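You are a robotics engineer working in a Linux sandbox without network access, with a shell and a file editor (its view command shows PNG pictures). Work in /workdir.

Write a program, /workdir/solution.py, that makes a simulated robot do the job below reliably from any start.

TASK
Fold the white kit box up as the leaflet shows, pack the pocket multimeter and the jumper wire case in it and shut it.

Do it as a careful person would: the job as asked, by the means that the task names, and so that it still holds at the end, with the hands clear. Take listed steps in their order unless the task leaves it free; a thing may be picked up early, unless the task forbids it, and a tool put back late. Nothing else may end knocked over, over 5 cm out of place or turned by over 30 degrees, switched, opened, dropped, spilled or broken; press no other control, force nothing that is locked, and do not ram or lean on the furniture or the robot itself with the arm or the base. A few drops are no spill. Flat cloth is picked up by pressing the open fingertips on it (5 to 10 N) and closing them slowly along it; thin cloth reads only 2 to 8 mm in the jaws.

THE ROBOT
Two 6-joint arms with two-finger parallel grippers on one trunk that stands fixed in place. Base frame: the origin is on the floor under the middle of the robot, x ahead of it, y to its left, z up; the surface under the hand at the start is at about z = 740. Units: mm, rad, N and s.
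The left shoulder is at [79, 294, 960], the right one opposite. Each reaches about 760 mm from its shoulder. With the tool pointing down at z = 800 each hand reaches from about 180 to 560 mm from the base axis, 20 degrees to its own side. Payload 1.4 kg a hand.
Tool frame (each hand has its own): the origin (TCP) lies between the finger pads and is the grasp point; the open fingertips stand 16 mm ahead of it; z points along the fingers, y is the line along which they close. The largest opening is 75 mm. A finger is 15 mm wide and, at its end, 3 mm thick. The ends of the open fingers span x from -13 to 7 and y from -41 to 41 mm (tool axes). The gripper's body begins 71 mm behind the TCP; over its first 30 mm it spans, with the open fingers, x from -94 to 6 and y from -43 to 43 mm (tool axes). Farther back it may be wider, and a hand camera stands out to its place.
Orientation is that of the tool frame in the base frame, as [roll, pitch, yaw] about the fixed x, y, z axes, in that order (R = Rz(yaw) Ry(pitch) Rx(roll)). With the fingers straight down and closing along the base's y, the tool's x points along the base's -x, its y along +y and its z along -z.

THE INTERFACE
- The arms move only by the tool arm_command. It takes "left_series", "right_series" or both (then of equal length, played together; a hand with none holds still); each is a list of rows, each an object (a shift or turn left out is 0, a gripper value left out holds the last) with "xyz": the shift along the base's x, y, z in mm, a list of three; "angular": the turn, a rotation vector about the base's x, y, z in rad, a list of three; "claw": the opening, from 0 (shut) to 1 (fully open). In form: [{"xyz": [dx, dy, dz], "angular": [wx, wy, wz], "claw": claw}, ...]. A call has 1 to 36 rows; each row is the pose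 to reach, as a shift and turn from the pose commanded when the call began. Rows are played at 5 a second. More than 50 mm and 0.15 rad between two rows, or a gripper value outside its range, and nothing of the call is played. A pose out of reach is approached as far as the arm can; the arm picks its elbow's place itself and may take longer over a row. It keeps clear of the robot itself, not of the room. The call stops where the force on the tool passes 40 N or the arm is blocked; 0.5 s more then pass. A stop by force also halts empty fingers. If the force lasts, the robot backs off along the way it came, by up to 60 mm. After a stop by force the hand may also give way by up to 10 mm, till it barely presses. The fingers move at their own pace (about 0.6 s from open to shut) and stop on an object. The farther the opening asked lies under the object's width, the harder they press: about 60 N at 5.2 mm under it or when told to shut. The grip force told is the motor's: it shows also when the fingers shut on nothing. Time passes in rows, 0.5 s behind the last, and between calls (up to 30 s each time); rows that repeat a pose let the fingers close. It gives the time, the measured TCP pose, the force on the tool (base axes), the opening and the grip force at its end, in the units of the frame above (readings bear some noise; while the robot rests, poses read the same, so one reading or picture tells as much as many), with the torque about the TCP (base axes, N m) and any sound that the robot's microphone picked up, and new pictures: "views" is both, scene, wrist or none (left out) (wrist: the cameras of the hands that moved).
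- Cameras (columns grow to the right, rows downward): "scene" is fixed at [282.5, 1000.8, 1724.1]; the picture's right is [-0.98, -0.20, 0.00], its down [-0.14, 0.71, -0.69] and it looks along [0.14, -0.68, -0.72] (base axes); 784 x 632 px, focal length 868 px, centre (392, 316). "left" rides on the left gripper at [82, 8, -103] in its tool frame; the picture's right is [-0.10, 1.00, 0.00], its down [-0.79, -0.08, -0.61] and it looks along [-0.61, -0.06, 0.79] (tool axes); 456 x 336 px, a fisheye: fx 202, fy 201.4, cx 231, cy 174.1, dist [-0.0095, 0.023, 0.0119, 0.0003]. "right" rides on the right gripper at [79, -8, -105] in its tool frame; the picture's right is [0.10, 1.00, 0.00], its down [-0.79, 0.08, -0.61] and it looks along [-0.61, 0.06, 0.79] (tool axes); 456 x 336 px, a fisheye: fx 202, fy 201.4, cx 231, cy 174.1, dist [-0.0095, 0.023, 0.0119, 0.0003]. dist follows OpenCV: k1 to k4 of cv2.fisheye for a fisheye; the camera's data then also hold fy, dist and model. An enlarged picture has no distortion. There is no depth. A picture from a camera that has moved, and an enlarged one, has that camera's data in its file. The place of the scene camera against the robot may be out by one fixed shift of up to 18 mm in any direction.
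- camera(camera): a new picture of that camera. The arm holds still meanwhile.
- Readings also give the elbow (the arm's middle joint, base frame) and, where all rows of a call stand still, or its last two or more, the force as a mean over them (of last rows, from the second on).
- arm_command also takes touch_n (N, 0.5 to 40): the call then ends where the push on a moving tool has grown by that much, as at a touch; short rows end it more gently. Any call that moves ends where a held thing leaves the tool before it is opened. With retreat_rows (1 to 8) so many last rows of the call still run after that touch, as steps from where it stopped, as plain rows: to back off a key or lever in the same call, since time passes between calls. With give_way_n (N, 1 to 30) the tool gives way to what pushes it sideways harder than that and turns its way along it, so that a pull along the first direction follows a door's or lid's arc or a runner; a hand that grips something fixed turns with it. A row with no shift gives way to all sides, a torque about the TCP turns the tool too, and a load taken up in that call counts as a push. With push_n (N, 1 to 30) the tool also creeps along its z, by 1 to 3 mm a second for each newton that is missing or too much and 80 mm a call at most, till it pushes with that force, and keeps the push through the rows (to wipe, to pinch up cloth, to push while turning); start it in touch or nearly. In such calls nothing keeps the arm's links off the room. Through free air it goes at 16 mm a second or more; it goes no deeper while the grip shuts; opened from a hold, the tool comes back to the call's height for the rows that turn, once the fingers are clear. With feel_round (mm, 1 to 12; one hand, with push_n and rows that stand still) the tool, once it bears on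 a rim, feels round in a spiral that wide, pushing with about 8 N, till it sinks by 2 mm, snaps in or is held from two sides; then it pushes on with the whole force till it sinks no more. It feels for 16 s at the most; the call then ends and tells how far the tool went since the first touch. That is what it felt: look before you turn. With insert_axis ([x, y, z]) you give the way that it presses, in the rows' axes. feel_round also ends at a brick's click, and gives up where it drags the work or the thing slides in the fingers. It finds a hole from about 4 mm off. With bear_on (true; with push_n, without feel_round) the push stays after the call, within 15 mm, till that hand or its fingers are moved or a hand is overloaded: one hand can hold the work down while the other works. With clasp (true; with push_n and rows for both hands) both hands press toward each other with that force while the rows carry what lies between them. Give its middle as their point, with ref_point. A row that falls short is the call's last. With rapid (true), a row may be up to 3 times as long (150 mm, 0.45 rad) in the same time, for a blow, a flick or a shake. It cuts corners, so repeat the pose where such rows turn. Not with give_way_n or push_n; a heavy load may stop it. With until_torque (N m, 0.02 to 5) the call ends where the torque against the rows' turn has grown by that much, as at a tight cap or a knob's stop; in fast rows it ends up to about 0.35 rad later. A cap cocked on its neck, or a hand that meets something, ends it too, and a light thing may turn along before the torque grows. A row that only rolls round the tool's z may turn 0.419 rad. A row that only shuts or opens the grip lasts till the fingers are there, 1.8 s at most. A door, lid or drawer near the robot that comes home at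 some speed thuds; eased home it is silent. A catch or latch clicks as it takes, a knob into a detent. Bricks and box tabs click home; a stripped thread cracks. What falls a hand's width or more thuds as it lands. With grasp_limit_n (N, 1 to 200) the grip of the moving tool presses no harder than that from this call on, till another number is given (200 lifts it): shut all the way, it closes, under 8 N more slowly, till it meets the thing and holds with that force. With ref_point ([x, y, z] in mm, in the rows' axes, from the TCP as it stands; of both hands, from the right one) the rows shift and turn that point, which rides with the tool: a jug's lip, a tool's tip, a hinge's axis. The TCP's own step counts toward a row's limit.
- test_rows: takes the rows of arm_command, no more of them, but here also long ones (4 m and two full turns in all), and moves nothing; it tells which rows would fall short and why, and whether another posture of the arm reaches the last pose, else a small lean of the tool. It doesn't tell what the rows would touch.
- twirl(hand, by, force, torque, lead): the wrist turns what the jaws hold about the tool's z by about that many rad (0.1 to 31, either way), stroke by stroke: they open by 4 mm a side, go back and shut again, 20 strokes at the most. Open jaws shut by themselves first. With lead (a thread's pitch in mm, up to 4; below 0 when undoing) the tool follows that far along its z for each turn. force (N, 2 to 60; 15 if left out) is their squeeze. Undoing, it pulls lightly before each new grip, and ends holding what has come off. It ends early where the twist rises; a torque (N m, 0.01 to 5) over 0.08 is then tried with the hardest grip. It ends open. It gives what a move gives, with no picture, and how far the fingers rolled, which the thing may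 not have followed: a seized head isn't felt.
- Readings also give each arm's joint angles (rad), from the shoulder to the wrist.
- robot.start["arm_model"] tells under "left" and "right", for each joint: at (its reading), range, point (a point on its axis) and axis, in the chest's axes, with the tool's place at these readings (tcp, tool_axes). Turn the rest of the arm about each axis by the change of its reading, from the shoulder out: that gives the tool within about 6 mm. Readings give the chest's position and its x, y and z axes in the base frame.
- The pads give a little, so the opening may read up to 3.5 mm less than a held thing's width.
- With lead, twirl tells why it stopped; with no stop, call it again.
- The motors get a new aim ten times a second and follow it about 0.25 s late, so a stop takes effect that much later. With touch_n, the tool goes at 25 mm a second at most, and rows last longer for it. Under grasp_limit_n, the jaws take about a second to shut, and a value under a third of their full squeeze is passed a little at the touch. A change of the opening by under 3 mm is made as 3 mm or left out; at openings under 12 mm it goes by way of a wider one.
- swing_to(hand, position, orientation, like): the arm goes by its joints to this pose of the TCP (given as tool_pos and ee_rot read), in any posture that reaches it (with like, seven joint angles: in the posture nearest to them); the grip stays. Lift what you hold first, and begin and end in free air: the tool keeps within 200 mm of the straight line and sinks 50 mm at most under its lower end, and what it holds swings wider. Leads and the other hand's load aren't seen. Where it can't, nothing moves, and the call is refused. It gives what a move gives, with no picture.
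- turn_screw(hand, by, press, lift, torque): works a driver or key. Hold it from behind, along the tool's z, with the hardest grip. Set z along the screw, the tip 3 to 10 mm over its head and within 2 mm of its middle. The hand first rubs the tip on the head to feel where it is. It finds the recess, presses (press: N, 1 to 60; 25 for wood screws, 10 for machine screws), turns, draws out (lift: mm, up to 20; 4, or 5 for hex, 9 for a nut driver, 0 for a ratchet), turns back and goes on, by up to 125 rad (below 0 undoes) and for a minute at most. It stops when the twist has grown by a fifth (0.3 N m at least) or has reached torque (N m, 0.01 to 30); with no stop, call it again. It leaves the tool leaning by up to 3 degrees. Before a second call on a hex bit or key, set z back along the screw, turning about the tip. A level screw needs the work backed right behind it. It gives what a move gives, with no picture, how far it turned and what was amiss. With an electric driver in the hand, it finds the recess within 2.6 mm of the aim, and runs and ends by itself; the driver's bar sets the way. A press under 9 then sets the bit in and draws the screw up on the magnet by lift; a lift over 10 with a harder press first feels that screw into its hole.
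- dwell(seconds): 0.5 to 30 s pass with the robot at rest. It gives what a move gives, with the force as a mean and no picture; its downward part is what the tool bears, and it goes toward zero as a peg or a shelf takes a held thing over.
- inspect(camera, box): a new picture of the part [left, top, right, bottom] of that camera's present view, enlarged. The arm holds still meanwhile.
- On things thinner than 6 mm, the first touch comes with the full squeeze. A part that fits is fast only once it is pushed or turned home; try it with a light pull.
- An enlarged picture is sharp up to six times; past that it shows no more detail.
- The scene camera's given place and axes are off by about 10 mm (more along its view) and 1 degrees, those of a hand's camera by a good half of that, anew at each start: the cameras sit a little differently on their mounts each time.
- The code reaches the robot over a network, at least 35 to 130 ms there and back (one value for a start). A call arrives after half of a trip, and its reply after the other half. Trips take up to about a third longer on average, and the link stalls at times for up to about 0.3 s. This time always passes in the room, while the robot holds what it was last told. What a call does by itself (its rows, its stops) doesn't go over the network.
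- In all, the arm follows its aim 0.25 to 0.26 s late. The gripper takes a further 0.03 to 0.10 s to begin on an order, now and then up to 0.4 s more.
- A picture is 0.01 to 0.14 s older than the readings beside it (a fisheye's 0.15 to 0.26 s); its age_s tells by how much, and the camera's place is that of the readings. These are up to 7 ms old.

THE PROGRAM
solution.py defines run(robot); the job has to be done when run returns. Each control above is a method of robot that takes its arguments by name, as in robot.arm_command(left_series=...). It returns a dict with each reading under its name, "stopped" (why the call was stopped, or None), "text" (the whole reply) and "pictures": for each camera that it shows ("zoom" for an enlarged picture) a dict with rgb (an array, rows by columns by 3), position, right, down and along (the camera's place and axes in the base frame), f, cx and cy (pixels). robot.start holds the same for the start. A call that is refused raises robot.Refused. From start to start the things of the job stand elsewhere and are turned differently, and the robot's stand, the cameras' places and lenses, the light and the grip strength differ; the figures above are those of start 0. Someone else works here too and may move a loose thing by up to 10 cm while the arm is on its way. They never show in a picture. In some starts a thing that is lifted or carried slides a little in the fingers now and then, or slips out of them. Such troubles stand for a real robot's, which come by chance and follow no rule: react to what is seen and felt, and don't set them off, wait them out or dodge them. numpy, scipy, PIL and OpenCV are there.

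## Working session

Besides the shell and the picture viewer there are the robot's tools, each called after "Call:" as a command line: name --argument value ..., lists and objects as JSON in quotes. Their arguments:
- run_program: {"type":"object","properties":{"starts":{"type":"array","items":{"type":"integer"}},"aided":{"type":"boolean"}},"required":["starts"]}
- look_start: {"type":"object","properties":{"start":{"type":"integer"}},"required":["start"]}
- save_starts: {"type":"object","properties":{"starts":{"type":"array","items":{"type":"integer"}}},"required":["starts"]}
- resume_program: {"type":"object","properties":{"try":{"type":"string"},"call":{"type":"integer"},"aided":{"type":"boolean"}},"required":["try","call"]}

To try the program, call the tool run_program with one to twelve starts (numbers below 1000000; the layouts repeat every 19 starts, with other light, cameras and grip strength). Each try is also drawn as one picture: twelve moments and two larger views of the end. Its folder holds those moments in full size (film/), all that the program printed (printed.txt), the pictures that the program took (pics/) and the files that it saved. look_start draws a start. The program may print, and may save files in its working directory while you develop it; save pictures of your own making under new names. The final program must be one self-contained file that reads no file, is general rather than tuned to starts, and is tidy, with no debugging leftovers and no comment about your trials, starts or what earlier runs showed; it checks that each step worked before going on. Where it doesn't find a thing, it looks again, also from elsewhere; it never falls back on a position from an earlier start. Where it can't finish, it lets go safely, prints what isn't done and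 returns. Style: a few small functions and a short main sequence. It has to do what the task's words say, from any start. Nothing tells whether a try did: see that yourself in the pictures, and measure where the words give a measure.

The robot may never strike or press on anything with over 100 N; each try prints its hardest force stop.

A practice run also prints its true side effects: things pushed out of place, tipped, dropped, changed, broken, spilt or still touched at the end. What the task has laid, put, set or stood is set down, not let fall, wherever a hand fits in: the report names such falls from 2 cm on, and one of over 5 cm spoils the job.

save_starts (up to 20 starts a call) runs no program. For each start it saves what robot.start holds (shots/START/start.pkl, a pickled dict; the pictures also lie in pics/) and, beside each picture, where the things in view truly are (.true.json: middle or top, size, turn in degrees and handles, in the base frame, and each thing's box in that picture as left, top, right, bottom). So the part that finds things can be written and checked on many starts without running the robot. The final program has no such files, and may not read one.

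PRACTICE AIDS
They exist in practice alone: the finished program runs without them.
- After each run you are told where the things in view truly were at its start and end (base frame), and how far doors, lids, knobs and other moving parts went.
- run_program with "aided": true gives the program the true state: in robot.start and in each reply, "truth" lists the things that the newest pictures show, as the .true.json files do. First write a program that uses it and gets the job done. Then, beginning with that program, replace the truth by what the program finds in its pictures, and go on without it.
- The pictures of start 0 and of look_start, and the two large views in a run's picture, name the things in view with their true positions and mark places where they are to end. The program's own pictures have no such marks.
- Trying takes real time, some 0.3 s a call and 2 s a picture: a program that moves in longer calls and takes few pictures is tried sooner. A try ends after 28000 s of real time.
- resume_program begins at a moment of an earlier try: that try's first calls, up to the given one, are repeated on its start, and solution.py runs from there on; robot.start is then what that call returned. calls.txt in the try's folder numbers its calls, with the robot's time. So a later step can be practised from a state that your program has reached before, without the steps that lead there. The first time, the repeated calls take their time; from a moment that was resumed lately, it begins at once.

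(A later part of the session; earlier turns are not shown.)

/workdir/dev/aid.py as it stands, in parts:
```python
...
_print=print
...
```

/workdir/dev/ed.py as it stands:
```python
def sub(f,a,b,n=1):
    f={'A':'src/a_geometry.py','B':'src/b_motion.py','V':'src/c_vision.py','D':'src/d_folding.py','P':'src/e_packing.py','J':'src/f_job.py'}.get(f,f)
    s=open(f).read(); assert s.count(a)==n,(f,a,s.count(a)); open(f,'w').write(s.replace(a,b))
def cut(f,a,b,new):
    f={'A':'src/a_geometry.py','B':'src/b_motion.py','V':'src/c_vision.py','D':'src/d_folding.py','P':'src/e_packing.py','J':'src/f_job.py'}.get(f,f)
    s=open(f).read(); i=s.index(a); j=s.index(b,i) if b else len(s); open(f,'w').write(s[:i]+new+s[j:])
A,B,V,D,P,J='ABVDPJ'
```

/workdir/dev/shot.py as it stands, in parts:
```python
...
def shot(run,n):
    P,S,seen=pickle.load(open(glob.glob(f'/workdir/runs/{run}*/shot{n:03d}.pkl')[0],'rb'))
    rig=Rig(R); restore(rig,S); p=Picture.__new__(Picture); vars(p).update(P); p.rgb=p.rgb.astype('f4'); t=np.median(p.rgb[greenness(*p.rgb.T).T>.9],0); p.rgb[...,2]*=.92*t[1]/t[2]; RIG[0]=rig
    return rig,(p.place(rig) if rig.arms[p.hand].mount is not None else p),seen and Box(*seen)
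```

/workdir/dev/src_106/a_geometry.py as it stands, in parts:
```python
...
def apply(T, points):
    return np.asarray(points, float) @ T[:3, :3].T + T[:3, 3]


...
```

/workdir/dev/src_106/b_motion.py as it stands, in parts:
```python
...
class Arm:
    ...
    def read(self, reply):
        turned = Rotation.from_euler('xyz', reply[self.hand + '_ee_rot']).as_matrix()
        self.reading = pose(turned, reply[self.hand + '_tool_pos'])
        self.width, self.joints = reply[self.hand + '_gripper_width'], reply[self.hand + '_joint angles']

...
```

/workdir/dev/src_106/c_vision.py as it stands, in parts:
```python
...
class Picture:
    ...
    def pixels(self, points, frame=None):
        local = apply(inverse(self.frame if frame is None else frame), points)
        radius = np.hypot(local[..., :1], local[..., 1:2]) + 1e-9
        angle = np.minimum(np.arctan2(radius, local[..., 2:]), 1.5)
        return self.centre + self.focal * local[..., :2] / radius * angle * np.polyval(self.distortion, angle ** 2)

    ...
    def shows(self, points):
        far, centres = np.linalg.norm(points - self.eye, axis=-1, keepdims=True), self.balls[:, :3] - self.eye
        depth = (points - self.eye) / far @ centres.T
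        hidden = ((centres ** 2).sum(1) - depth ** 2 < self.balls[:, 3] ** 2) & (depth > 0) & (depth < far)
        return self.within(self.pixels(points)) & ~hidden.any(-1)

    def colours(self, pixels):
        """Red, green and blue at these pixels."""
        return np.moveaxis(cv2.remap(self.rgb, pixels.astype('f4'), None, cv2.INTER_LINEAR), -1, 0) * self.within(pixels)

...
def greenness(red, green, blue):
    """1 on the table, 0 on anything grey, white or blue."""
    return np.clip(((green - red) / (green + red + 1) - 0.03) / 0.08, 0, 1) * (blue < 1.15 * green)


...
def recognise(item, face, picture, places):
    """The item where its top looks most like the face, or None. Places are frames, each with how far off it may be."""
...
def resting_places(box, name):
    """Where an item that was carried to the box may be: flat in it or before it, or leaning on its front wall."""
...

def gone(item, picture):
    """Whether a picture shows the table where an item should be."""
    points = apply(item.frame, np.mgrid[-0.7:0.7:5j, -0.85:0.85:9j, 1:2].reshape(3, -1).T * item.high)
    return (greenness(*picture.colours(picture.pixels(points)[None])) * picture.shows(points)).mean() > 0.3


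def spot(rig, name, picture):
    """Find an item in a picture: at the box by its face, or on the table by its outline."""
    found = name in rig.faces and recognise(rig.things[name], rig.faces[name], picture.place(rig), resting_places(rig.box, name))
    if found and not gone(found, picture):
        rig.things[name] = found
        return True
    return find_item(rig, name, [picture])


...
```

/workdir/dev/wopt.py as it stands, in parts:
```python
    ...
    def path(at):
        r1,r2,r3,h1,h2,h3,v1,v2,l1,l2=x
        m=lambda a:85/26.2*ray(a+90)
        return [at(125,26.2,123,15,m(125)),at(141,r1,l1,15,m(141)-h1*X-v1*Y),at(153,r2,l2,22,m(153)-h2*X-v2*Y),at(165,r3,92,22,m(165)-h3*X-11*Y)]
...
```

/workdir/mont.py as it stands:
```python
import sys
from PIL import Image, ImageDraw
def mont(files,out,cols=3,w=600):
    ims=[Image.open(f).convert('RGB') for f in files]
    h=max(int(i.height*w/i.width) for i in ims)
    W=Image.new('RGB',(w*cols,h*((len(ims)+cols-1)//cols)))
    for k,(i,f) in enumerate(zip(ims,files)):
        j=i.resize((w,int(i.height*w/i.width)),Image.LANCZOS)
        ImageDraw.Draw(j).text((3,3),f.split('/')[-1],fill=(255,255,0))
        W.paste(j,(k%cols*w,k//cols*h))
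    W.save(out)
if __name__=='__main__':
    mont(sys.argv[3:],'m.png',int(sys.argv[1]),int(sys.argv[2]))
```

Call:
run_program --starts '[121,122,120]' --aided true

```text
start 121: the program ran to its end; ended at 164 s after 90 calls; force stops 0; side effects: none; picture: runs/108_start121/film.png
truly, at the start (base frame, mm): white kit box middle [277.0, 149.0, 741.0], turned 8.0 degrees; pocket multimeter middle [248.0, -201.0, 751.0], turned -151.0 degrees; white kit box inside top [276.0, 151.0, 743.0], turned 8.0 degrees; jumper wire case middle [556.0, -142.0, 749.0], turned 11.0 degrees; white kit box front wall middle [292.0, 45.0, 741.0], turned to -0.0 degrees (shut 90.0, open 0.0); white kit box right side middle [396.0, 167.0, 741.0], turned to 0.0 degrees (shut 90.0, open 0.0); white kit box wall top middle [296.0, 19.0, 741.0], turned to -0.0 degrees (shut 90.0, open 0.0); white kit box back wall middle [262.0, 254.0, 741.0], turned to -0.0 degrees (shut 90.0, open 0.0); white kit box right front ear middle [411.0, 60.0, 741.0], turned to -0.0 degrees (shut 90.0, open 0.0); white kit box left side middle [158.0, 132.0, 741.0], turned to 0.0 degrees (shut 90.0, open 0.0); white kit box inner wall middle [299.0, -7.0, 741.0], turned to 0.0 degrees (shut 90.0, open 0.0); white kit box right back ear middle [380.0, 270.0, 741.0], turned to 0.0 degrees (shut 90.0, open 0.0); white kit box left front ear middle [173.0, 26.0, 741.0], turned to -0.0 degrees (shut 90.0, open 0.0); white kit box left back ear middle [143.0, 236.0, 741.0], turned to 0.0 degrees (shut 90.0, open 0.0); white kit box lid middle [247.0, 353.0, 741.0], turned to 0.0 degrees (shut 90.0, open 0.0); white kit box right lid wing middle [356.0, 371.0, 741.0], turned to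 0.0 degrees (shut 90.0, open 0.0)
truly, at the end (base frame, mm): white kit box middle [277.0, 149.0, 741.0], turned 8.0 degrees; pocket multimeter middle [401.0, -257.0, 751.0], turned -180.0 degrees; white kit box inside top [276.0, 151.0, 743.0], turned 8.0 degrees; jumper wire case middle [556.0, -142.0, 749.0], turned 11.0 degrees; white kit box inner wall middle [299.0, -7.0, 741.0], turned to 0.0 degrees (shut 90.0, open 0.0); white kit box lid flap middle [233.0, 447.0, 741.0], turned to 0.0 degrees (shut 90.0, open 0.0); white kit box right lid wing middle [356.0, 371.0, 741.0], turned to 0.0 degrees (shut 90.0, open 0.0); white kit box lid middle [247.0, 353.0, 741.0], turned to 0.0 degrees (shut 90.0, open 0.0); white kit box wall top middle [296.0, 19.0, 741.0], turned to -0.0 degrees (shut 90.0, open 0.0); white kit box right front ear middle [411.0, 60.0, 741.0], turned to -0.0 degrees (shut 90.0, open 0.0); white kit box front wall middle [292.0, 45.0, 741.0], turned to -0.0 degrees (shut 90.0, open 0.0); white kit box left lid wing middle [138.0, 340.0, 741.0], turned to 0.0 degrees (shut 90.0, open 0.0); white kit box right back ear middle [380.0, 270.0, 741.0], turned to 0.0 degrees (shut 90.0, open 0.0); white kit box back wall middle [262.0, 254.0, 741.0], turned to -0.0 degrees (shut 90.0, open 0.0); white kit box left front ear middle [173.0, 26.0, 741.0], turned to -0.0 degrees (shut 90.0, open 0.0); white kit box left back ear middle [143.0, 236.0, 741.0], turned to 0.0 degrees (shut 90.0, open 0.0)
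truly, parts that move: white kit box front wall turns from 90 (shut) to 0 (open) degrees: -0 at the start, -0 to -0 on the way, -0 at the end; white kit box right side turns from 90 (shut) to 0 (open) degrees: 0 at the start, 0 to 0 on the way, 0 at the end; white kit box wall top turns from 90 (shut) to 0 (open) degrees: -0 at the start, -0 to -0 on the way, -0 at the end; white kit box back wall turns from 90 (shut) to 0 (open) degrees: -0 at the start, -0 to -0 on the way, -0 at the end; white kit box right front ear turns from 90 (shut) to 0 (open) degrees: -0 at the start, -0 to -0 on the way, -0 at the end; white kit box left side turns from 90 (shut) to 0 (open) degrees: 0 at the start, 0 to 0 on the way, 0 at the end; white kit box inner wall turns from 90 (shut) to 0 (open) degrees: 0 at the start, 0 to 0 on the way, 0 at the end; white kit box right back ear turns from 90 (shut) to 0 (open) degrees: 0 at the start, 0 to 0 on the way, 0 at the end
[49.5] #10 survey 151/155s2 152/155s1 102/109s2 123/127s2 95/131s2 114/177s1 119/122s1 124/177s1 145/151s2 55/58s1 118/129s2 > 278,148,8.1 | d-1,2,0.2 
put pocket multimeter @234,-308,1
dragged pocket multimeter @192,-302,-10
plan carry the pocket multimeter @400,-260,0 1 -30 38 12 -1.8 strain
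aside pocket multimeter @402,-257,2

start 122: the program ran to its end; ended at 205 s after 114 calls; force stops 0; side effects: none; picture: runs/108_start122/film.png
truly, at the start (base frame, mm): white kit box middle [370.0, 169.0, 741.0], turned -31.0 degrees; pocket multimeter middle [262.0, -174.0, 751.0], turned -84.0 degrees; white kit box inside top [370.0, 170.0, 743.0], turned -31.0 degrees; jumper wire case middle [541.0, -139.0, 749.0], turned 62.0 degrees; white kit box front wall middle [315.0, 79.0, 741.0], turned to -0.0 degrees (shut 90.0, open 0.0); white kit box wall top middle [301.0, 56.0, 741.0], turned to -0.0 degrees (shut 90.0, open 0.0); white kit box left front ear middle [211.0, 139.0, 741.0], turned to -0.0 degrees (shut 90.0, open 0.0); white kit box left side middle [267.0, 231.0, 741.0], turned to 0.0 degrees (shut 90.0, open 0.0); white kit box inner wall middle [288.0, 33.0, 741.0], turned to 0.0 degrees (shut 90.0, open 0.0); white kit box back wall middle [424.0, 259.0, 741.0], turned to -0.0 degrees (shut 90.0, open 0.0); white kit box right front ear middle [417.0, 15.0, 741.0], turned to -0.0 degrees (shut 90.0, open 0.0); white kit box right side middle [472.0, 107.0, 741.0], turned to 0.0 degrees (shut 90.0, open 0.0); white kit box left back ear middle [321.0, 320.0, 741.0], turned to 0.0 degrees (shut 90.0, open 0.0); white kit box right back ear middle [526.0, 196.0, 741.0], turned to 0.0 degrees (shut 90.0, open 0.0); white kit box lid middle [476.0, 345.0, 741.0], turned to 0.0 degrees (shut 90.0, open 0.0); white kit box left lid wing middle [383.0, 404.0, 741.0], turned to 0.0 degrees (shut 90.0, open 0.0)
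truly, at the end (base frame, mm): white kit box middle [370.0, 169.0, 741.0], turned -31.0 degrees; pocket multimeter middle [262.0, -174.0, 751.0], turned -84.0 degrees; white kit box inside top [370.0, 170.0, 743.0], turned -31.0 degrees; jumper wire case middle [394.0, -260.0, 749.0], turned 0.0 degrees; white kit box right front ear middle [417.0, 15.0, 741.0], turned to -0.0 degrees (shut 90.0, open 0.0); white kit box left lid wing middle [383.0, 404.0, 741.0], turned to 0.0 degrees (shut 90.0, open 0.0); white kit box left back ear middle [321.0, 320.0, 741.0], turned to 0.0 degrees (shut 90.0, open 0.0); white kit box inner wall middle [288.0, 33.0, 741.0], turned to 0.0 degrees (shut 90.0, open 0.0); white kit box wall top middle [301.0, 56.0, 741.0], turned to -0.0 degrees (shut 90.0, open 0.0); white kit box lid middle [476.0, 345.0, 741.0], turned to 0.0 degrees (shut 90.0, open 0.0); white kit box lid flap middle [525.0, 426.0, 741.0], turned to 0.0 degrees (shut 90.0, open 0.0); white kit box left side middle [267.0, 231.0, 741.0], turned to 0.0 degrees (shut 90.0, open 0.0); white kit box front wall middle [315.0, 79.0, 741.0], turned to -0.0 degrees (shut 90.0, open 0.0); white kit box back wall middle [424.0, 259.0, 741.0], turned to -0.0 degrees (shut 90.0, open 0.0); white kit box right side middle [472.0, 107.0, 741.0], turned to 0.0 degrees (shut 90.0, open 0.0); white kit box right lid wing middle [571.0, 290.0, 741.0], turned to 0.0 degrees (shut 90.0, open 0.0)
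truly, parts that move: white kit box front wall turns from 90 (shut) to 0 (open) degrees: -0 at the start, -0 to -0 on the way, -0 at the end; white kit box wall top turns from 90 (shut) to 0 (open) degrees: -0 at the start, -0 to -0 on the way, -0 at the end; white kit box left front ear turns from 90 (shut) to 0 (open) degrees: -0 at the start, -0 to -0 on the way, -0 at the end; white kit box left side turns from 90 (shut) to 0 (open) degrees: 0 at the start, 0 to 0 on the way, 0 at the end; white kit box inner wall turns from 90 (shut) to 0 (open) degrees: 0 at the start, 0 to 0 on the way, 0 at the end; white kit box back wall turns from 90 (shut) to 0 (open) degrees: -0 at the start, -0 to -0 on the way, -0 at the end; white kit box right front ear turns from 90 (shut) to 0 (open) degrees: -0 at the start, -0 to -0 on the way, -0 at the end; white kit box right side turns from 90 (shut) to 0 (open) degrees: 0 at the start, 0 to 0 on the way, 0 at the end
[48.8] #10 survey 235/242s1 234/242s0 194/200s2 247/253s2 137/139s1 182/188s1 195/202s2 183/207s0 219/224s1 126/131s1 186/211s1 > 373,166,-31.3 | d-5,1,0.2 
put jumper wire case @231,-302,-1
dragged jumper wire case @213,-302,6
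dragged jumper wire case @195,-302,0
FAILED the jumper wire case first had to be slid into the open @264,-296,-5
aside jumper wire case @396,-260,-4

start 120: the program ran to its end; ended at 204 s after 107 calls; force stops 0; side effects: none; picture: runs/108_start120/film.png
truly, at the start (base frame, mm): white kit box middle [284.0, 235.0, 741.0], turned 7.0 degrees; pocket multimeter middle [552.0, -140.0, 751.0], turned 7.0 degrees; white kit box inside top [284.0, 236.0, 743.0], turned 7.0 degrees; jumper wire case middle [320.0, -125.0, 749.0], turned -85.0 degrees; white kit box right side middle [403.0, 249.0, 741.0], turned to 0.0 degrees (shut 90.0, open 0.0); white kit box right back ear middle [390.0, 353.0, 741.0], turned to 0.0 degrees (shut 90.0, open 0.0); white kit box back wall middle [271.0, 339.0, 741.0], turned to -0.0 degrees (shut 90.0, open 0.0); white kit box right front ear middle [416.0, 142.0, 741.0], turned to -0.0 degrees (shut 90.0, open 0.0); white kit box front wall middle [297.0, 130.0, 741.0], turned to -0.0 degrees (shut 90.0, open 0.0); white kit box wall top middle [300.0, 103.0, 741.0], turned to -0.0 degrees (shut 90.0, open 0.0); white kit box inner wall middle [303.0, 77.0, 741.0], turned to 0.0 degrees (shut 90.0, open 0.0); white kit box left side middle [165.0, 220.0, 741.0], turned to 0.0 degrees (shut 90.0, open 0.0); white kit box right lid wing middle [368.0, 455.0, 741.0], turned to 0.0 degrees (shut 90.0, open 0.0); white kit box lid middle [259.0, 438.0, 741.0], turned to 0.0 degrees (shut 90.0, open 0.0); white kit box left back ear middle [152.0, 324.0, 741.0], turned to 0.0 degrees (shut 90.0, open 0.0); white kit box left front ear middle [178.0, 114.0, 741.0], turned to -0.0 degrees (shut 90.0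, open 0.0)
truly, at the end (base frame, mm): white kit box middle [284.0, 235.0, 741.0], turned 7.0 degrees; pocket multimeter middle [408.0, -255.0, 751.0], turned 0.0 degrees; white kit box inside top [284.0, 236.0, 743.0], turned 7.0 degrees; jumper wire case middle [320.0, -125.0, 749.0], turned -85.0 degrees; white kit box lid middle [259.0, 438.0, 741.0], turned to 0.0 degrees (shut 90.0, open 0.0); white kit box right lid wing middle [368.0, 455.0, 741.0], turned to 0.0 degrees (shut 90.0, open 0.0); white kit box lid flap middle [248.0, 533.0, 741.0], turned to 0.0 degrees (shut 90.0, open 0.0); white kit box back wall middle [271.0, 339.0, 741.0], turned to -0.0 degrees (shut 90.0, open 0.0); white kit box right back ear middle [390.0, 353.0, 741.0], turned to 0.0 degrees (shut 90.0, open 0.0); white kit box left lid wing middle [149.0, 428.0, 741.0], turned to 0.0 degrees (shut 90.0, open 0.0); white kit box left back ear middle [152.0, 324.0, 741.0], turned to 0.0 degrees (shut 90.0, open 0.0); white kit box right side middle [403.0, 249.0, 741.0], turned to 0.0 degrees (shut 90.0, open 0.0); white kit box inner wall middle [303.0, 77.0, 741.0], turned to 0.0 degrees (shut 90.0, open 0.0); white kit box wall top middle [300.0, 103.0, 741.0], turned to -0.0 degrees (shut 90.0, open 0.0); white kit box left side middle [165.0, 220.0, 741.0], turned to 0.0 degrees (shut 90.0, open 0.0); white kit box right front ear middle [416.0, 142.0, 741.0], turned to -0.0 degrees (shut 90.0, open 0.0)
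truly, parts that move: white kit box right side turns from 90 (shut) to 0 (open) degrees: 0 at the start, 0 to 0 on the way, 0 at the end; white kit box right back ear turns from 90 (shut) to 0 (open) degrees: 0 at the start, 0 to 0 on the way, 0 at the end; white kit box back wall turns from 90 (shut) to 0 (open) degrees: -0 at the start, -0 to -0 on the way, -0 at the end; white kit box right front ear turns from 90 (shut) to 0 (open) degrees: -0 at the start, -0 to -0 on the way, -0 at the end; white kit box front wall turns from 90 (shut) to 0 (open) degrees: -0 at the start, -0 to -0 on the way, -0 at the end; white kit box wall top turns from 90 (shut) to 0 (open) degrees: -0 at the start, -0 to -0 on the way, -0 at the end; white kit box inner wall turns from 90 (shut) to 0 (open) degrees: 0 at the start, 0 to 0 on the way, 0 at the end; white kit box left side turns from 90 (shut) to 0 (open) degrees: 0 at the start, 0 to 0 on the way, 0 at the end
[51.2] #10 survey 181/190s2 183/190s0 100/103s2 117/122s1 98/118s1 131/189s1 96/96s1 70/116s2 140/163s2 46/47s1 97/108s1 > 278,233,6.9 | d6,1,0.1 
put pocket multimeter @237,-308,-1
dragged pocket multimeter @225,-305,5
dragged pocket multimeter @216,-305,-3
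aside pocket multimeter @195,197,-153
```

```bash
cd /workdir && tail -42 runs/108_start120/log.txt | cut -c1-150 | grep -v "plan look"; ls runs/108_start120/pics | grep png | tail -14 | tr '\n' ' '; echo; grep -h "recognise" runs/10[45]_start*/log.txt runs/10[78]_start*/log.txt | awk '{ if ($0 ~ /None/) print "none"; else if ($0 ~ /180.0\)/ || $0 ~ /, 1[0-9][0-9]\.[0-9]*\)$/) print "held", $(NF-3); else print "found", $(NF-3)}' | sort | uniq -c | tr '\n' ';'
```

```text
 mount right 3.6 [ 1.3  0.2 -0.1  0.3  0.1 -1.5]
 box [297. 229.   7.] 0.49
 leaflet [555. 199.   6.] 0.7
 item jumper wire case [ 315. -122.  -85.] 0.71
 item pocket multimeter [ 549. -137.   10.] 0.45
[51.2] #10 survey 181/190s2 183/190s0 100/103s2 117/122s1 98/118s1 131/189s1 96/96s1 70/116s2 140/163s2 46/47s1 97/108s1 > 278,233,6.9 | d6,1,0.1 
 plan carry the pocket multimeter @235,-300,0 -1 0 0 0 11.5 stand
 item pocket multimeter [ 549. -134.    8.] 0.58
 [77.1] taken r [ 251.6 -388.3 6.4][ 198.1 -389.3 6.2] e[0.2 1.1 2.3][ 0.1 -0.2 0. ] w53.5 F[2 0 2] t[0 0 0 0 0 0] | d6,1,0.1 
 [87.7] carried r [ -82.1 -519.2 20.8][-135.2 -512.8 21.7] e[-2.3 1.2 -0.7][-0.1 0.9 0.1] w53.5 F[ 0 0 -1] t | d6,1,0.1 
 recognise pocket multimeter 86 ('@-0,0,90', 18.0, 180.0)
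 slid [0.  1.5 2. ] [0. 0. 0.]
 [95.5] down r [ -80.4 -522. 4.9][-133.5 -515.6 4.9] e[-0.7 -0.2 4.9][ 0.2 -0.1 -0.1] w53.5 F[-3 0 17] t[0 0 0 0 0 0] | d6,1,0.1 
 recognise pocket multimeter 62 None
 item pocket multimeter [ 237. -308.   -1.] 0.57
put pocket multimeter @237,-308,-1
 plan slide the pocket multimeter 315 55 90 14 32 [-59.   8.   0.] 6.9 stand
 [120.4] on it r [ -89.3 -506.3 17.4][ -89.3 -506.3 17.4] e[ 4.3 -1.5 -0.8][-0.4 -1.1 0.2] w0.0 F[1 0 8] t | d6,1,0.1 
 [123.6] slid r [-160.4 -489.9 20.1][-160.4 -489.9 20.1] e[-8.6 -0. 1.3][0.1 2. 1. ] w0.0 F[2 0 6] t | d6,1,0.1 
 recognise pocket multimeter 62 None
 item pocket multimeter [ 225. -305.    5.] 0.59
dragged pocket multimeter @225,-305,5
 plan slide the pocket multimeter 45 55 -90 14 -32 [-47.   5.   0.] 9.1 stand
 [147.6] on it r [-104.7 -554.4 17.3][-104.7 -554.4 17.3] e[ 5. 1.3 -1. ][ 0.3 -0.9 -0. ] w0.0 F[4 1 8] t | d6,1,0.1 
 [150.4] slid r [-162.4 -542.8 19.8][-162.4 -542.8 19.8] e[-6.1 2.1 0.8][ 0.4 2.1 -0.8] w0.0 F[ 2 -1 5] t | d6,1,0.1 
 recognise pocket multimeter 62 None
 item pocket multimeter [ 216. -305.   -3.] 0.54
dragged pocket multimeter @216,-305,-3
 plan carry the pocket multimeter @400,-260,0 1 0 0 12 9.1 strain
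 recognise pocket multimeter 62 None
 item pocket multimeter [ 213. -305.    3.] 0.49
 [181.1] taken r [-157.1 -530.9 15.9][-104. -534.5 4.4] e[-0.8 -0.3 0.1][-0.2 0.3 0.1] w54.5 F[0 0 1] t[0 0 0 0 0 0] | d6,1,0.1 
 [188.8] carried r [ 34.2 -505.7 26.3][ 88.3 -512.2 26.2] e[ 0.3 1.1 -1.4][0.3 0.1 0. ] w54.5 F[ 0 0 -1] t | d6,1,0.1 
 recognise pocket multimeter 75 ('@3,-3,-90', 21.3, 167.6)
 slid [ 1.5 -4.5  4.2] [-3. -0.  0.]
 [197.4] down r [ 36.8 -502.1 2.5][ 90. -508.2 3.1] e[2.3 0.6 5.4][ 0.3 -0.7 -0.2] w53.5 F[-2 0 12] t[ 0 1 1 -2 0 -1] | d6,1,0.1 
 recognise pocket multimeter 63 ('@195,197,-153', 743.0, 0.0)
aside pocket multimeter @195,197,-153
074_right.png 079_right.png 082_right.png 087_right.png 092_right.png 094_right.png 100_right.png 104_right.png 112_right.png 114_right.png 117_right.png 119_right.png 125_right.png 131_right.png 
      1 found 63;      2 found 66;      1 found 72;      1 found 73;      2 found 74;      2 found 76;      1 found 77;      1 found 78;      1 found 79;      1 found 81;      2 found 82;      3 found 83;      8 found 84;      7 found 85;      5 found 86;      6 found 87;      2 found 88;      4 found 89;     10 found 90;      6 found 91;      2 found 92;      4 found 93;      1 held 66;      1 held 68;      2 held 69;      2 held 75;      1 held 78;      1 held 79;      2 held 80;      3 held 81;      1 held 82;      3 held 83;      3 held 84;      3 held 85;      3 held 86;      2 held 87;      6 held 88;      5 held 89;      7 held 90;      5 held 91;      6 held 92;      5 held 93;      4 held 94;      4 held 95;      4 held 96;      2 held 97;     74 none;
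```

```bash
cd /workdir && grep -H -B1 -A2 -E "recognise .* (6[3-9]|7[0-9]) \('@[0-9]{3}" runs/09[6-9]_start*/log.txt runs/10[0-8]_start*/log.txt | grep -v "plan look" | sed -e 's/runs\///' -e 's/\/log.txt//' | cut -c1-140 | head -80; A=runs/108_start120/pics; python mont.py 3 456 $A/119_right.png $A/125_right.png $A/131_right.png
```

```text
098_start64-TEXT head pan, tilt: [-0.197, 1.148]
098_start64: recognise jumper wire case 78 ('@358,9,1', 774.3, 32.0)
098_start64-[1374.9] #62 pack jumper wire case 177/191s1 176/192s0 > 384,58,1.2 | d-2,-0,-0.1 rfe=90
098_start64- plan carry the jumper wire case @342,61,1 1 30 0 0 9.3 pocket multimeter
--
104_start60- plan carry the pocket multimeter @480,-220,0 1 0 0 0 25.0 strain
104_start60: recognise pocket multimeter 66 ('@410,31,-148', 740.0, 0.0)
104_start60-PRINT Trying again, as the jaws missed the pocket multimeter.
--
104_start60- plan carry the pocket multimeter @480,-220,0 1 0 0 0 25.0 strain
104_start60: recognise pocket multimeter 78 ('@415,24,-148', 740.0, 0.0)
104_start60-PRINT Trying again, as the jaws missed the pocket multimeter.
--
104_start60: recognise pocket multimeter 76 ('@434,39,-156', 740.0, 0.0)
104_start60-[381.1] #26 bend right side 138/145s1 138/145s1 > 507,266,-16.1 | d-4,-1,0.3 
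104_start60- plan carry the pocket multimeter @480,-220,0 1 0 0 0 25.0 strain
--
104_start60: recognise pocket multimeter 73 ('@456,43,-164', 740.0, 0.0)
104_start60-[429.0] #29 bend right side 135/141s1 134/141s1 > 507,266,-16.2 | d-4,-1,0.3 
104_start60- plan carry the pocket multimeter @480,-220,0 1 0 0 0 17.9 strain
--
104_start60: recognise pocket multimeter 72 ('@481,45,-176', 740.0, 0.0)
104_start60-[482.6] #32 bend right side 127/133s1 127/134s0 > 506,266,-16.2 | d-4,-0,0.3 
104_start60- plan carry the pocket multimeter @480,-220,180 -1 -30 0 0 23.4 jumper wire case
--
104_start60: recognise pocket multimeter 66 ('@442,125,80', 740.0, 0.0)
104_start60-[527.1] #36 aside pocket multimeter  > 506,266,-16.2 | d-4,-0,0.2 
104_start60- plan move the box . left side left 0 0 1 25.0 strain
--
104_start60- plan carry the pocket multimeter @480,-220,180 -1 -30 0 -6 21.6 jumper wire case
104_start60: recognise pocket multimeter 79 ('@356,73,66', 743.0, 0.0)
104_start60-PRINT Trying again, as the jaws missed the pocket multimeter.
104_start60: recognise pocket multimeter 74 ('@311,4,174', 743.0, 0.0)
104_start60-[1273.4] #62 bend right lid wing 98/102s1 98/102s1 > 370,53,-6.0 | d-1,2,0.1 bw=4 l=-2 lfp=128
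104_start60- plan carry the pocket multimeter @480,-220,0 -1 0 0 -12 19.2 jumper wire case
--
104_start71- plan carry the pocket multimeter @412,51,-3 1 15 0 0 16.9 right side
104_start71: recognise pocket multimeter 74 ('@380,-201,-91', 740.0, 0.0)
104_start71- [1461.8] taken r [ 13.2 -222.6 2.8][ 15. -276.1 2.7] e[-1.9 -0.4 -1.5][ 0.1 0.3 -0.1] w53.5 F[0 1 0] t[0 0 0 0 0 0] | d0,5,0.3 
104_start71- [1472.8] carried r [13.4 -5.2 72.4][66.9 -5.1 72. ] e[-1.8 -2.8 -2. ][-0.2 0.5 0.1] w53.5 F[-4 -4 -1] t | d0,5,0.3 wt=80 bw=6 r
--
105_start52- plan carry the pocket multimeter @412,57,-2 1 15 0 0 15.7 right side
105_start52: recognise pocket multimeter 77 ('@380,-201,-90', 740.0, 0.0)
105_start52- [1351.6] taken r [ 8.5 -227.9 3.9][ 10.4 -281.6 3.9] e[-2.2 0.4 -0.3][-0.1 0.2 0. ] w53.7 F[-4 -2 2] t | d1,2,0.3 
105_start52- [1362.5] carried r [14.2 -4.3 71.5][67.9 -4.3 71.4] e[-0.9 -2. -2.7][-0.1 0.2 -0.1] w53.7 F[-2 -2 -1] t | d1,2,0.3 
--
105_start62: recognise jumper wire case 76 ('@340,-223,-89', 740.0, 0.0)
105_start62-[252.8] #17 aside jumper wire case  > 303,27,2.7 | d3,-2,0.1 
105_start62- plan move the box . right side left -35 0 -1 25.0 strain
--
108_start120: recognise pocket multimeter 63 ('@195,197,-153', 743.0, 0.0)
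108_start120-aside pocket multimeter @195,197,-153
```

View /workdir/m.png

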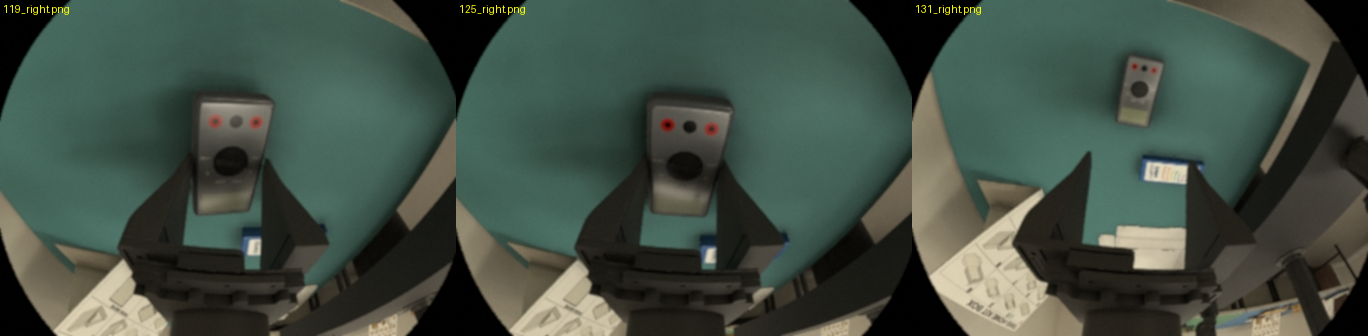

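```bash
cd /workdir && python - <<'EOF'
import sys
sys.path.insert(0,'dev')
from ed import *
cut(V,"def gone(item, picture):","def spot(rig, name, picture):",'''def top_of(item):
    return apply(item.frame, np.mgrid[-0.7:0.7:5j, -0.85:0.85:9j, 1:2].reshape(3, -1).T * item.high)


def gone(item, picture):
    """Whether a picture shows the table where an item should be."""
    points = top_of(item)
    return (greenness(*picture.colours(picture.pixels(points)[None])) * picture.shows(points)).mean() > 0.3


''')
sub(V,"    if found and not gone(found, picture):","    if found and picture.shows(top_of(found)).mean() > 0.6 and not gone(found, picture):")
EOF
sed -n 25,79p dev/aid.py | cut -c1-220; ls runs/108_start120/*.pkl | tail -3; cat dev/shot.py | head -30
```

```text
    return fmt(o)
TRUTH={}; HIDE=[]
def true_box(reply):
    new={t['name'].replace('white kit box','').strip() or 'base':t for t in reply.get('truth') or []}
    TRUTH.update(new)
    if 'base' not in TRUTH: return None
    ang={k:t['now'] for k,t in TRUTH.items() if 'now' in t}
    b=TRUTH['base']; x0=np.r_[b['centre'][:2],b['yaw']]
    flat=Box(pose(),ang)
    loc=[];tgt=[]
    for k,t in new.items():
        if 'pivot' in t:
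            a=flat.crease(k); loc.append((a[:3,3],a[:3,2])); tgt.append(t['pivot'])
    def res(x):
        B=on_table(*x); out=[x[:2]-x0[:2],[(x[2]-x0[2])*.7]]
        for (p,a),t in zip(loc,tgt): out.append(np.cross(apply(B,p)-t,B[:3,:3]@a))
        return np.concatenate(out)
    return Box(on_table(*least_squares(res,x0).x),ang)
SHORT=lambda k:''.join(w[0] for w in k.split())+('' if k!='lid flap' else 'p')
LONG={SHORT(k):k for k in PANELS}
def place_of(box): return f"{box.frame[0,3]:.0f},{box.frame[1,3]:.0f},{heading(box.frame):.1f}"
def show(box): return place_of(box)+' '+' '.join(f'{SHORT(k)}={v:.0f}' for k,v in box.angles.items() if abs(v)>1)
def off(rig,box):
    "truth where it differs from the belief"
    if box is None: return ''
    d=inverse(rig.box.frame)@box.frame
    return f"| d{d[0,3]:.0f},{d[1,3]:.0f},{heading(d):.1f} "+(f"z{TRUTH['base']['centre'][2]} " if TRUTH['base']['centre'][2]>742 else '')+' '.join(f'{SHORT(k)}={v:.0f}' for k,v in box.angles.items() if abs(v-rig.box.ang
def debug_reply(rig,reply):
    rig.reply=reply
    for l in reply['text'].split('\n'):
        if not re.match('left|right|chest|time|stop|head',l): debug('TEXT',l[:150])
RES=[]
def debug_fit(picture,pixels,fitting,surprise,res):
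    RES.append((fitting.mean(),np.median(np.abs(res)),surprise))
    FITS.append(f'{fitting.sum()}/{len(fitting)}s{surprise:.0f}')
    if LOGFILE[0] and hasattr(picture,'number'):
        im=cv2.resize(picture.rgb,None,fx=2,fy=2).astype('u1')[...,::-1].copy()
        for p,f in zip(pixels,fitting): cv2.circle(im,tuple(np.int32((2*p+.5)*8)),10,(255,0,0) if f else (0,0,255),-1,cv2.LINE_AA,3)
        cv2.imwrite(f'fit{picture.number:03d}.jpg',im)
def fits():
    s=' '.join(FITS); FITS.clear(); return s
def debug_look(rig,picture): debug(' look',picture.number,fits(),show(rig.box),off(rig,rig.seen))
_init=Picture.__init__
def _picture(self,rig,hand):
    robot=rig.robot
    class Spy:
        def camera(s,**k):
            r=robot.camera(**k); rig.seen=true_box(r); return r
        def dwell(s,**k): return robot.dwell(**k)
    rig.robot=Spy()
    try: _init(self,rig,hand)
    finally: rig.robot=robot
    rig.shots=self.number=getattr(rig,'shots',0)+1
    if LOGFILE[0]: pickle.dump(({**vars(self),'rgb':self.rgb.astype('f2')},dump(rig),rig.seen and (rig.seen.frame,rig.seen.angles)),open(f'shot{self.number:03d}.pkl','wb'))
Picture.__init__=_picture
runs/108_start120/shot018.pkl
runs/108_start120/shot019.pkl
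runs/108_start120/shot020.pkl
exec(open('/workdir/dev/aid.py').read())
START=pickle.load(open('/workdir/shots/15/start.pkl','rb'))
class R: start=START
def shot(run,n):
    P,S,seen=pickle.load(open(glob.glob(f'/workdir/runs/{run}*/shot{n:03d}.pkl')[0],'rb'))
    rig=Rig(R); restore(rig,S); p=Picture.__new__(Picture); vars(p).update(P); p.rgb=p.rgb.astype('f4'); t=np.median(p.rgb[greenness(*p.rgb.T).T>.9],0); p.rgb[...,2]*=.92*t[1]/t[2]; RIG[0]=rig
    return rig,(p.place(rig) if rig.arms[p.hand].mount is not None else p),seen and Box(*seen)
```

```bash
cd /workdir && cat > /tmp/rec.py <<'EOF'
exec(open('/workdir/dev/shot.py').read())
def debug(*a): pass
def one(a):
    run,n=a; out=[]
    try: rig,p,seen=shot(run,n)
    except Exception as e: return []
    if p.hand!='right': return []
    for name,face in rig.faces.items():
        SC=[]
        global debug
        debug=lambda *a: SC.append(a[2])
        f=recognise(rig.things[name],face,p,resting_places(rig.box,name))
        if f:
            d=np.linalg.norm((f.frame-rig.things[name].frame)[:2,3])
            out.append(f"{run[4:]}#{n} {name[:6]} sc{SC[0]} shown{p.shows(top_of(f)).mean():.2f} gone{int(gone(f,p))} d{d:.0f}")
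    return out
jobs=[('108_start120',n) for n in range(13,21)]
for s in (54,62,52,46,61,53):
    N=len(glob.glob(f'/workdir/runs/105_start{s}/shot*.pkl'))
    jobs+=[(f'105_start{s}',n) for n in list(range(13,19))+list(range(N-16,N-1))]
from multiprocessing import Pool
with Pool(2) as P:
    for r in P.imap(one,jobs):
        for l in r: _print(l,flush=True)
EOF
OMP_NUM_THREADS=1 timeout 300 python /tmp/rec.py
```

```text
start120#20 pocket sc63 shown0.67 gone0 d501
start54#50 pocket sc90 shown1.00 gone0 d3
start54#51 pocket sc95 shown1.00 gone0 d2
start54#54 pocket sc89 shown1.00 gone0 d2
start54#54 jumper sc67 shown1.00 gone0 d347
start54#55 pocket sc89 shown1.00 gone0 d1
start54#55 jumper sc90 shown1.00 gone0 d2
start54#56 pocket sc94 shown1.00 gone0 d0
start54#56 jumper sc88 shown1.00 gone0 d2
start54#57 pocket sc77 shown0.76 gone0 d2
start54#57 jumper sc89 shown1.00 gone0 d1
start62#17 jumper sc76 shown1.00 gone0 d3
start62#51 pocket sc93 shown1.00 gone0 d2
start62#52 pocket sc95 shown1.00 gone0 d2
start62#55 jumper sc62 shown0.98 gone0 d303
start62#55 pocket sc91 shown1.00 gone0 d0
start62#56 jumper sc85 shown1.00 gone0 d1
start62#56 pocket sc94 shown1.00 gone0 d2
start62#57 jumper sc88 shown1.00 gone0 d2
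start62#57 pocket sc93 shown1.00 gone0 d2
start62#58 jumper sc85 shown1.00 gone0 d1
start62#58 pocket sc80 shown0.71 gone0 d2
start52#53 pocket sc77 shown1.00 gone0 d2
start52#54 pocket sc76 shown1.00 gone0 d0
start52#56 pocket sc91 shown1.00 gone0 d2
start52#57 pocket sc92 shown1.00 gone0 d2
start52#60 jumper sc70 shown0.96 gone0 d383
start52#60 pocket sc87 shown1.00 gone0 d2
start52#61 jumper sc85 shown1.00 gone0 d3
start52#61 pocket sc91 shown1.00 gone0 d2
start52#62 jumper sc80 shown1.00 gone0 d1
start52#62 pocket sc91 shown1.00 gone0 d2
start52#63 jumper sc87 shown1.00 gone0 d1
start52#63 pocket sc72 shown0.73 gone0 d1
start46#59 pocket sc89 shown1.00 gone0 d2
start46#60 pocket sc87 shown1.00 gone0 d2
start46#63 jumper sc71 shown1.00 gone0 d354
start46#63 pocket sc86 shown1.00 gone0 d1
start46#64 jumper sc87 shown1.00 gone0 d3
start46#64 pocket sc88 shown1.00 gone0 d2
start46#65 jumper sc83 shown1.00 gone0 d2
start46#65 pocket sc88 shown1.00 gone0 d2
start46#66 jumper sc86 shown1.00 gone0 d2
start46#66 pocket sc77 shown0.80 gone0 d2
start46#69 jumper sc86 shown1.00 gone0 d3
start46#69 pocket sc69 shown0.78 gone0 d3
start61#50 pocket sc88 shown1.00 gone0 d3
start61#51 pocket sc92 shown1.00 gone0 d0
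start61#53 pocket sc93 shown1.00 gone0 d0
start61#56 pocket sc76 shown1.00 gone0 d2
start61#57 pocket sc90 shown1.00 gone0 d2
start61#57 jumper sc83 shown1.00 gone0 d7
start61#58 pocket sc91 shown1.00 gone0 d2
start61#58 jumper sc81 shown1.00 gone0 d1
start61#59 pocket sc73 shown0.73 gone0 d3
start61#59 jumper sc82 shown1.00 gone0 d0
start53#46 pocket sc90 shown1.00 gone0 d5
start53#47 pocket sc87 shown1.00 gone0 d3
start53#50 pocket sc85 shown1.00 gone0 d3
start53#51 pocket sc87 shown1.00 gone0 d4
start53#51 jumper sc81 shown1.00 gone0 d1
start53#52 pocket sc89 shown1.00 gone0 d1
start53#52 jumper sc84 shown1.00 gone0 d3
start53#53 pocket sc64 shown0.76 gone0 d5
start53#53 jumper sc84 shown1.00 gone0 d2
start53#56 pocket sc69 shown0.87 gone0 d8
start53#56 jumper sc85 shown1.00 gone0 d5
```

```bash
cd /workdir && sed -i 's/picture.shows(top_of(found)).mean() > 0.6/picture.shows(top_of(found)).mean() > 0.9/' src/c_vision.py && python dev/build.py && rm -rf dev/src_109 && cp -r src dev/src_109 && cp solution.py dev/solution_109.py && python - <<'EOF'
import glob,subprocess
fs=[]
for s in (112,113,114,115,116,117,118,119,120,121,123):
    p=sorted(glob.glob(f'/workdir/runs/106_start{s}/pics/*.png'),key=lambda f:int(f.split('/')[-1].split('_')[0]))
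    fs+=[p[-4],p[-1]]
subprocess.run(['python','mont.py','6','330']+fs)
EOF
```

```text
2112 lines
```

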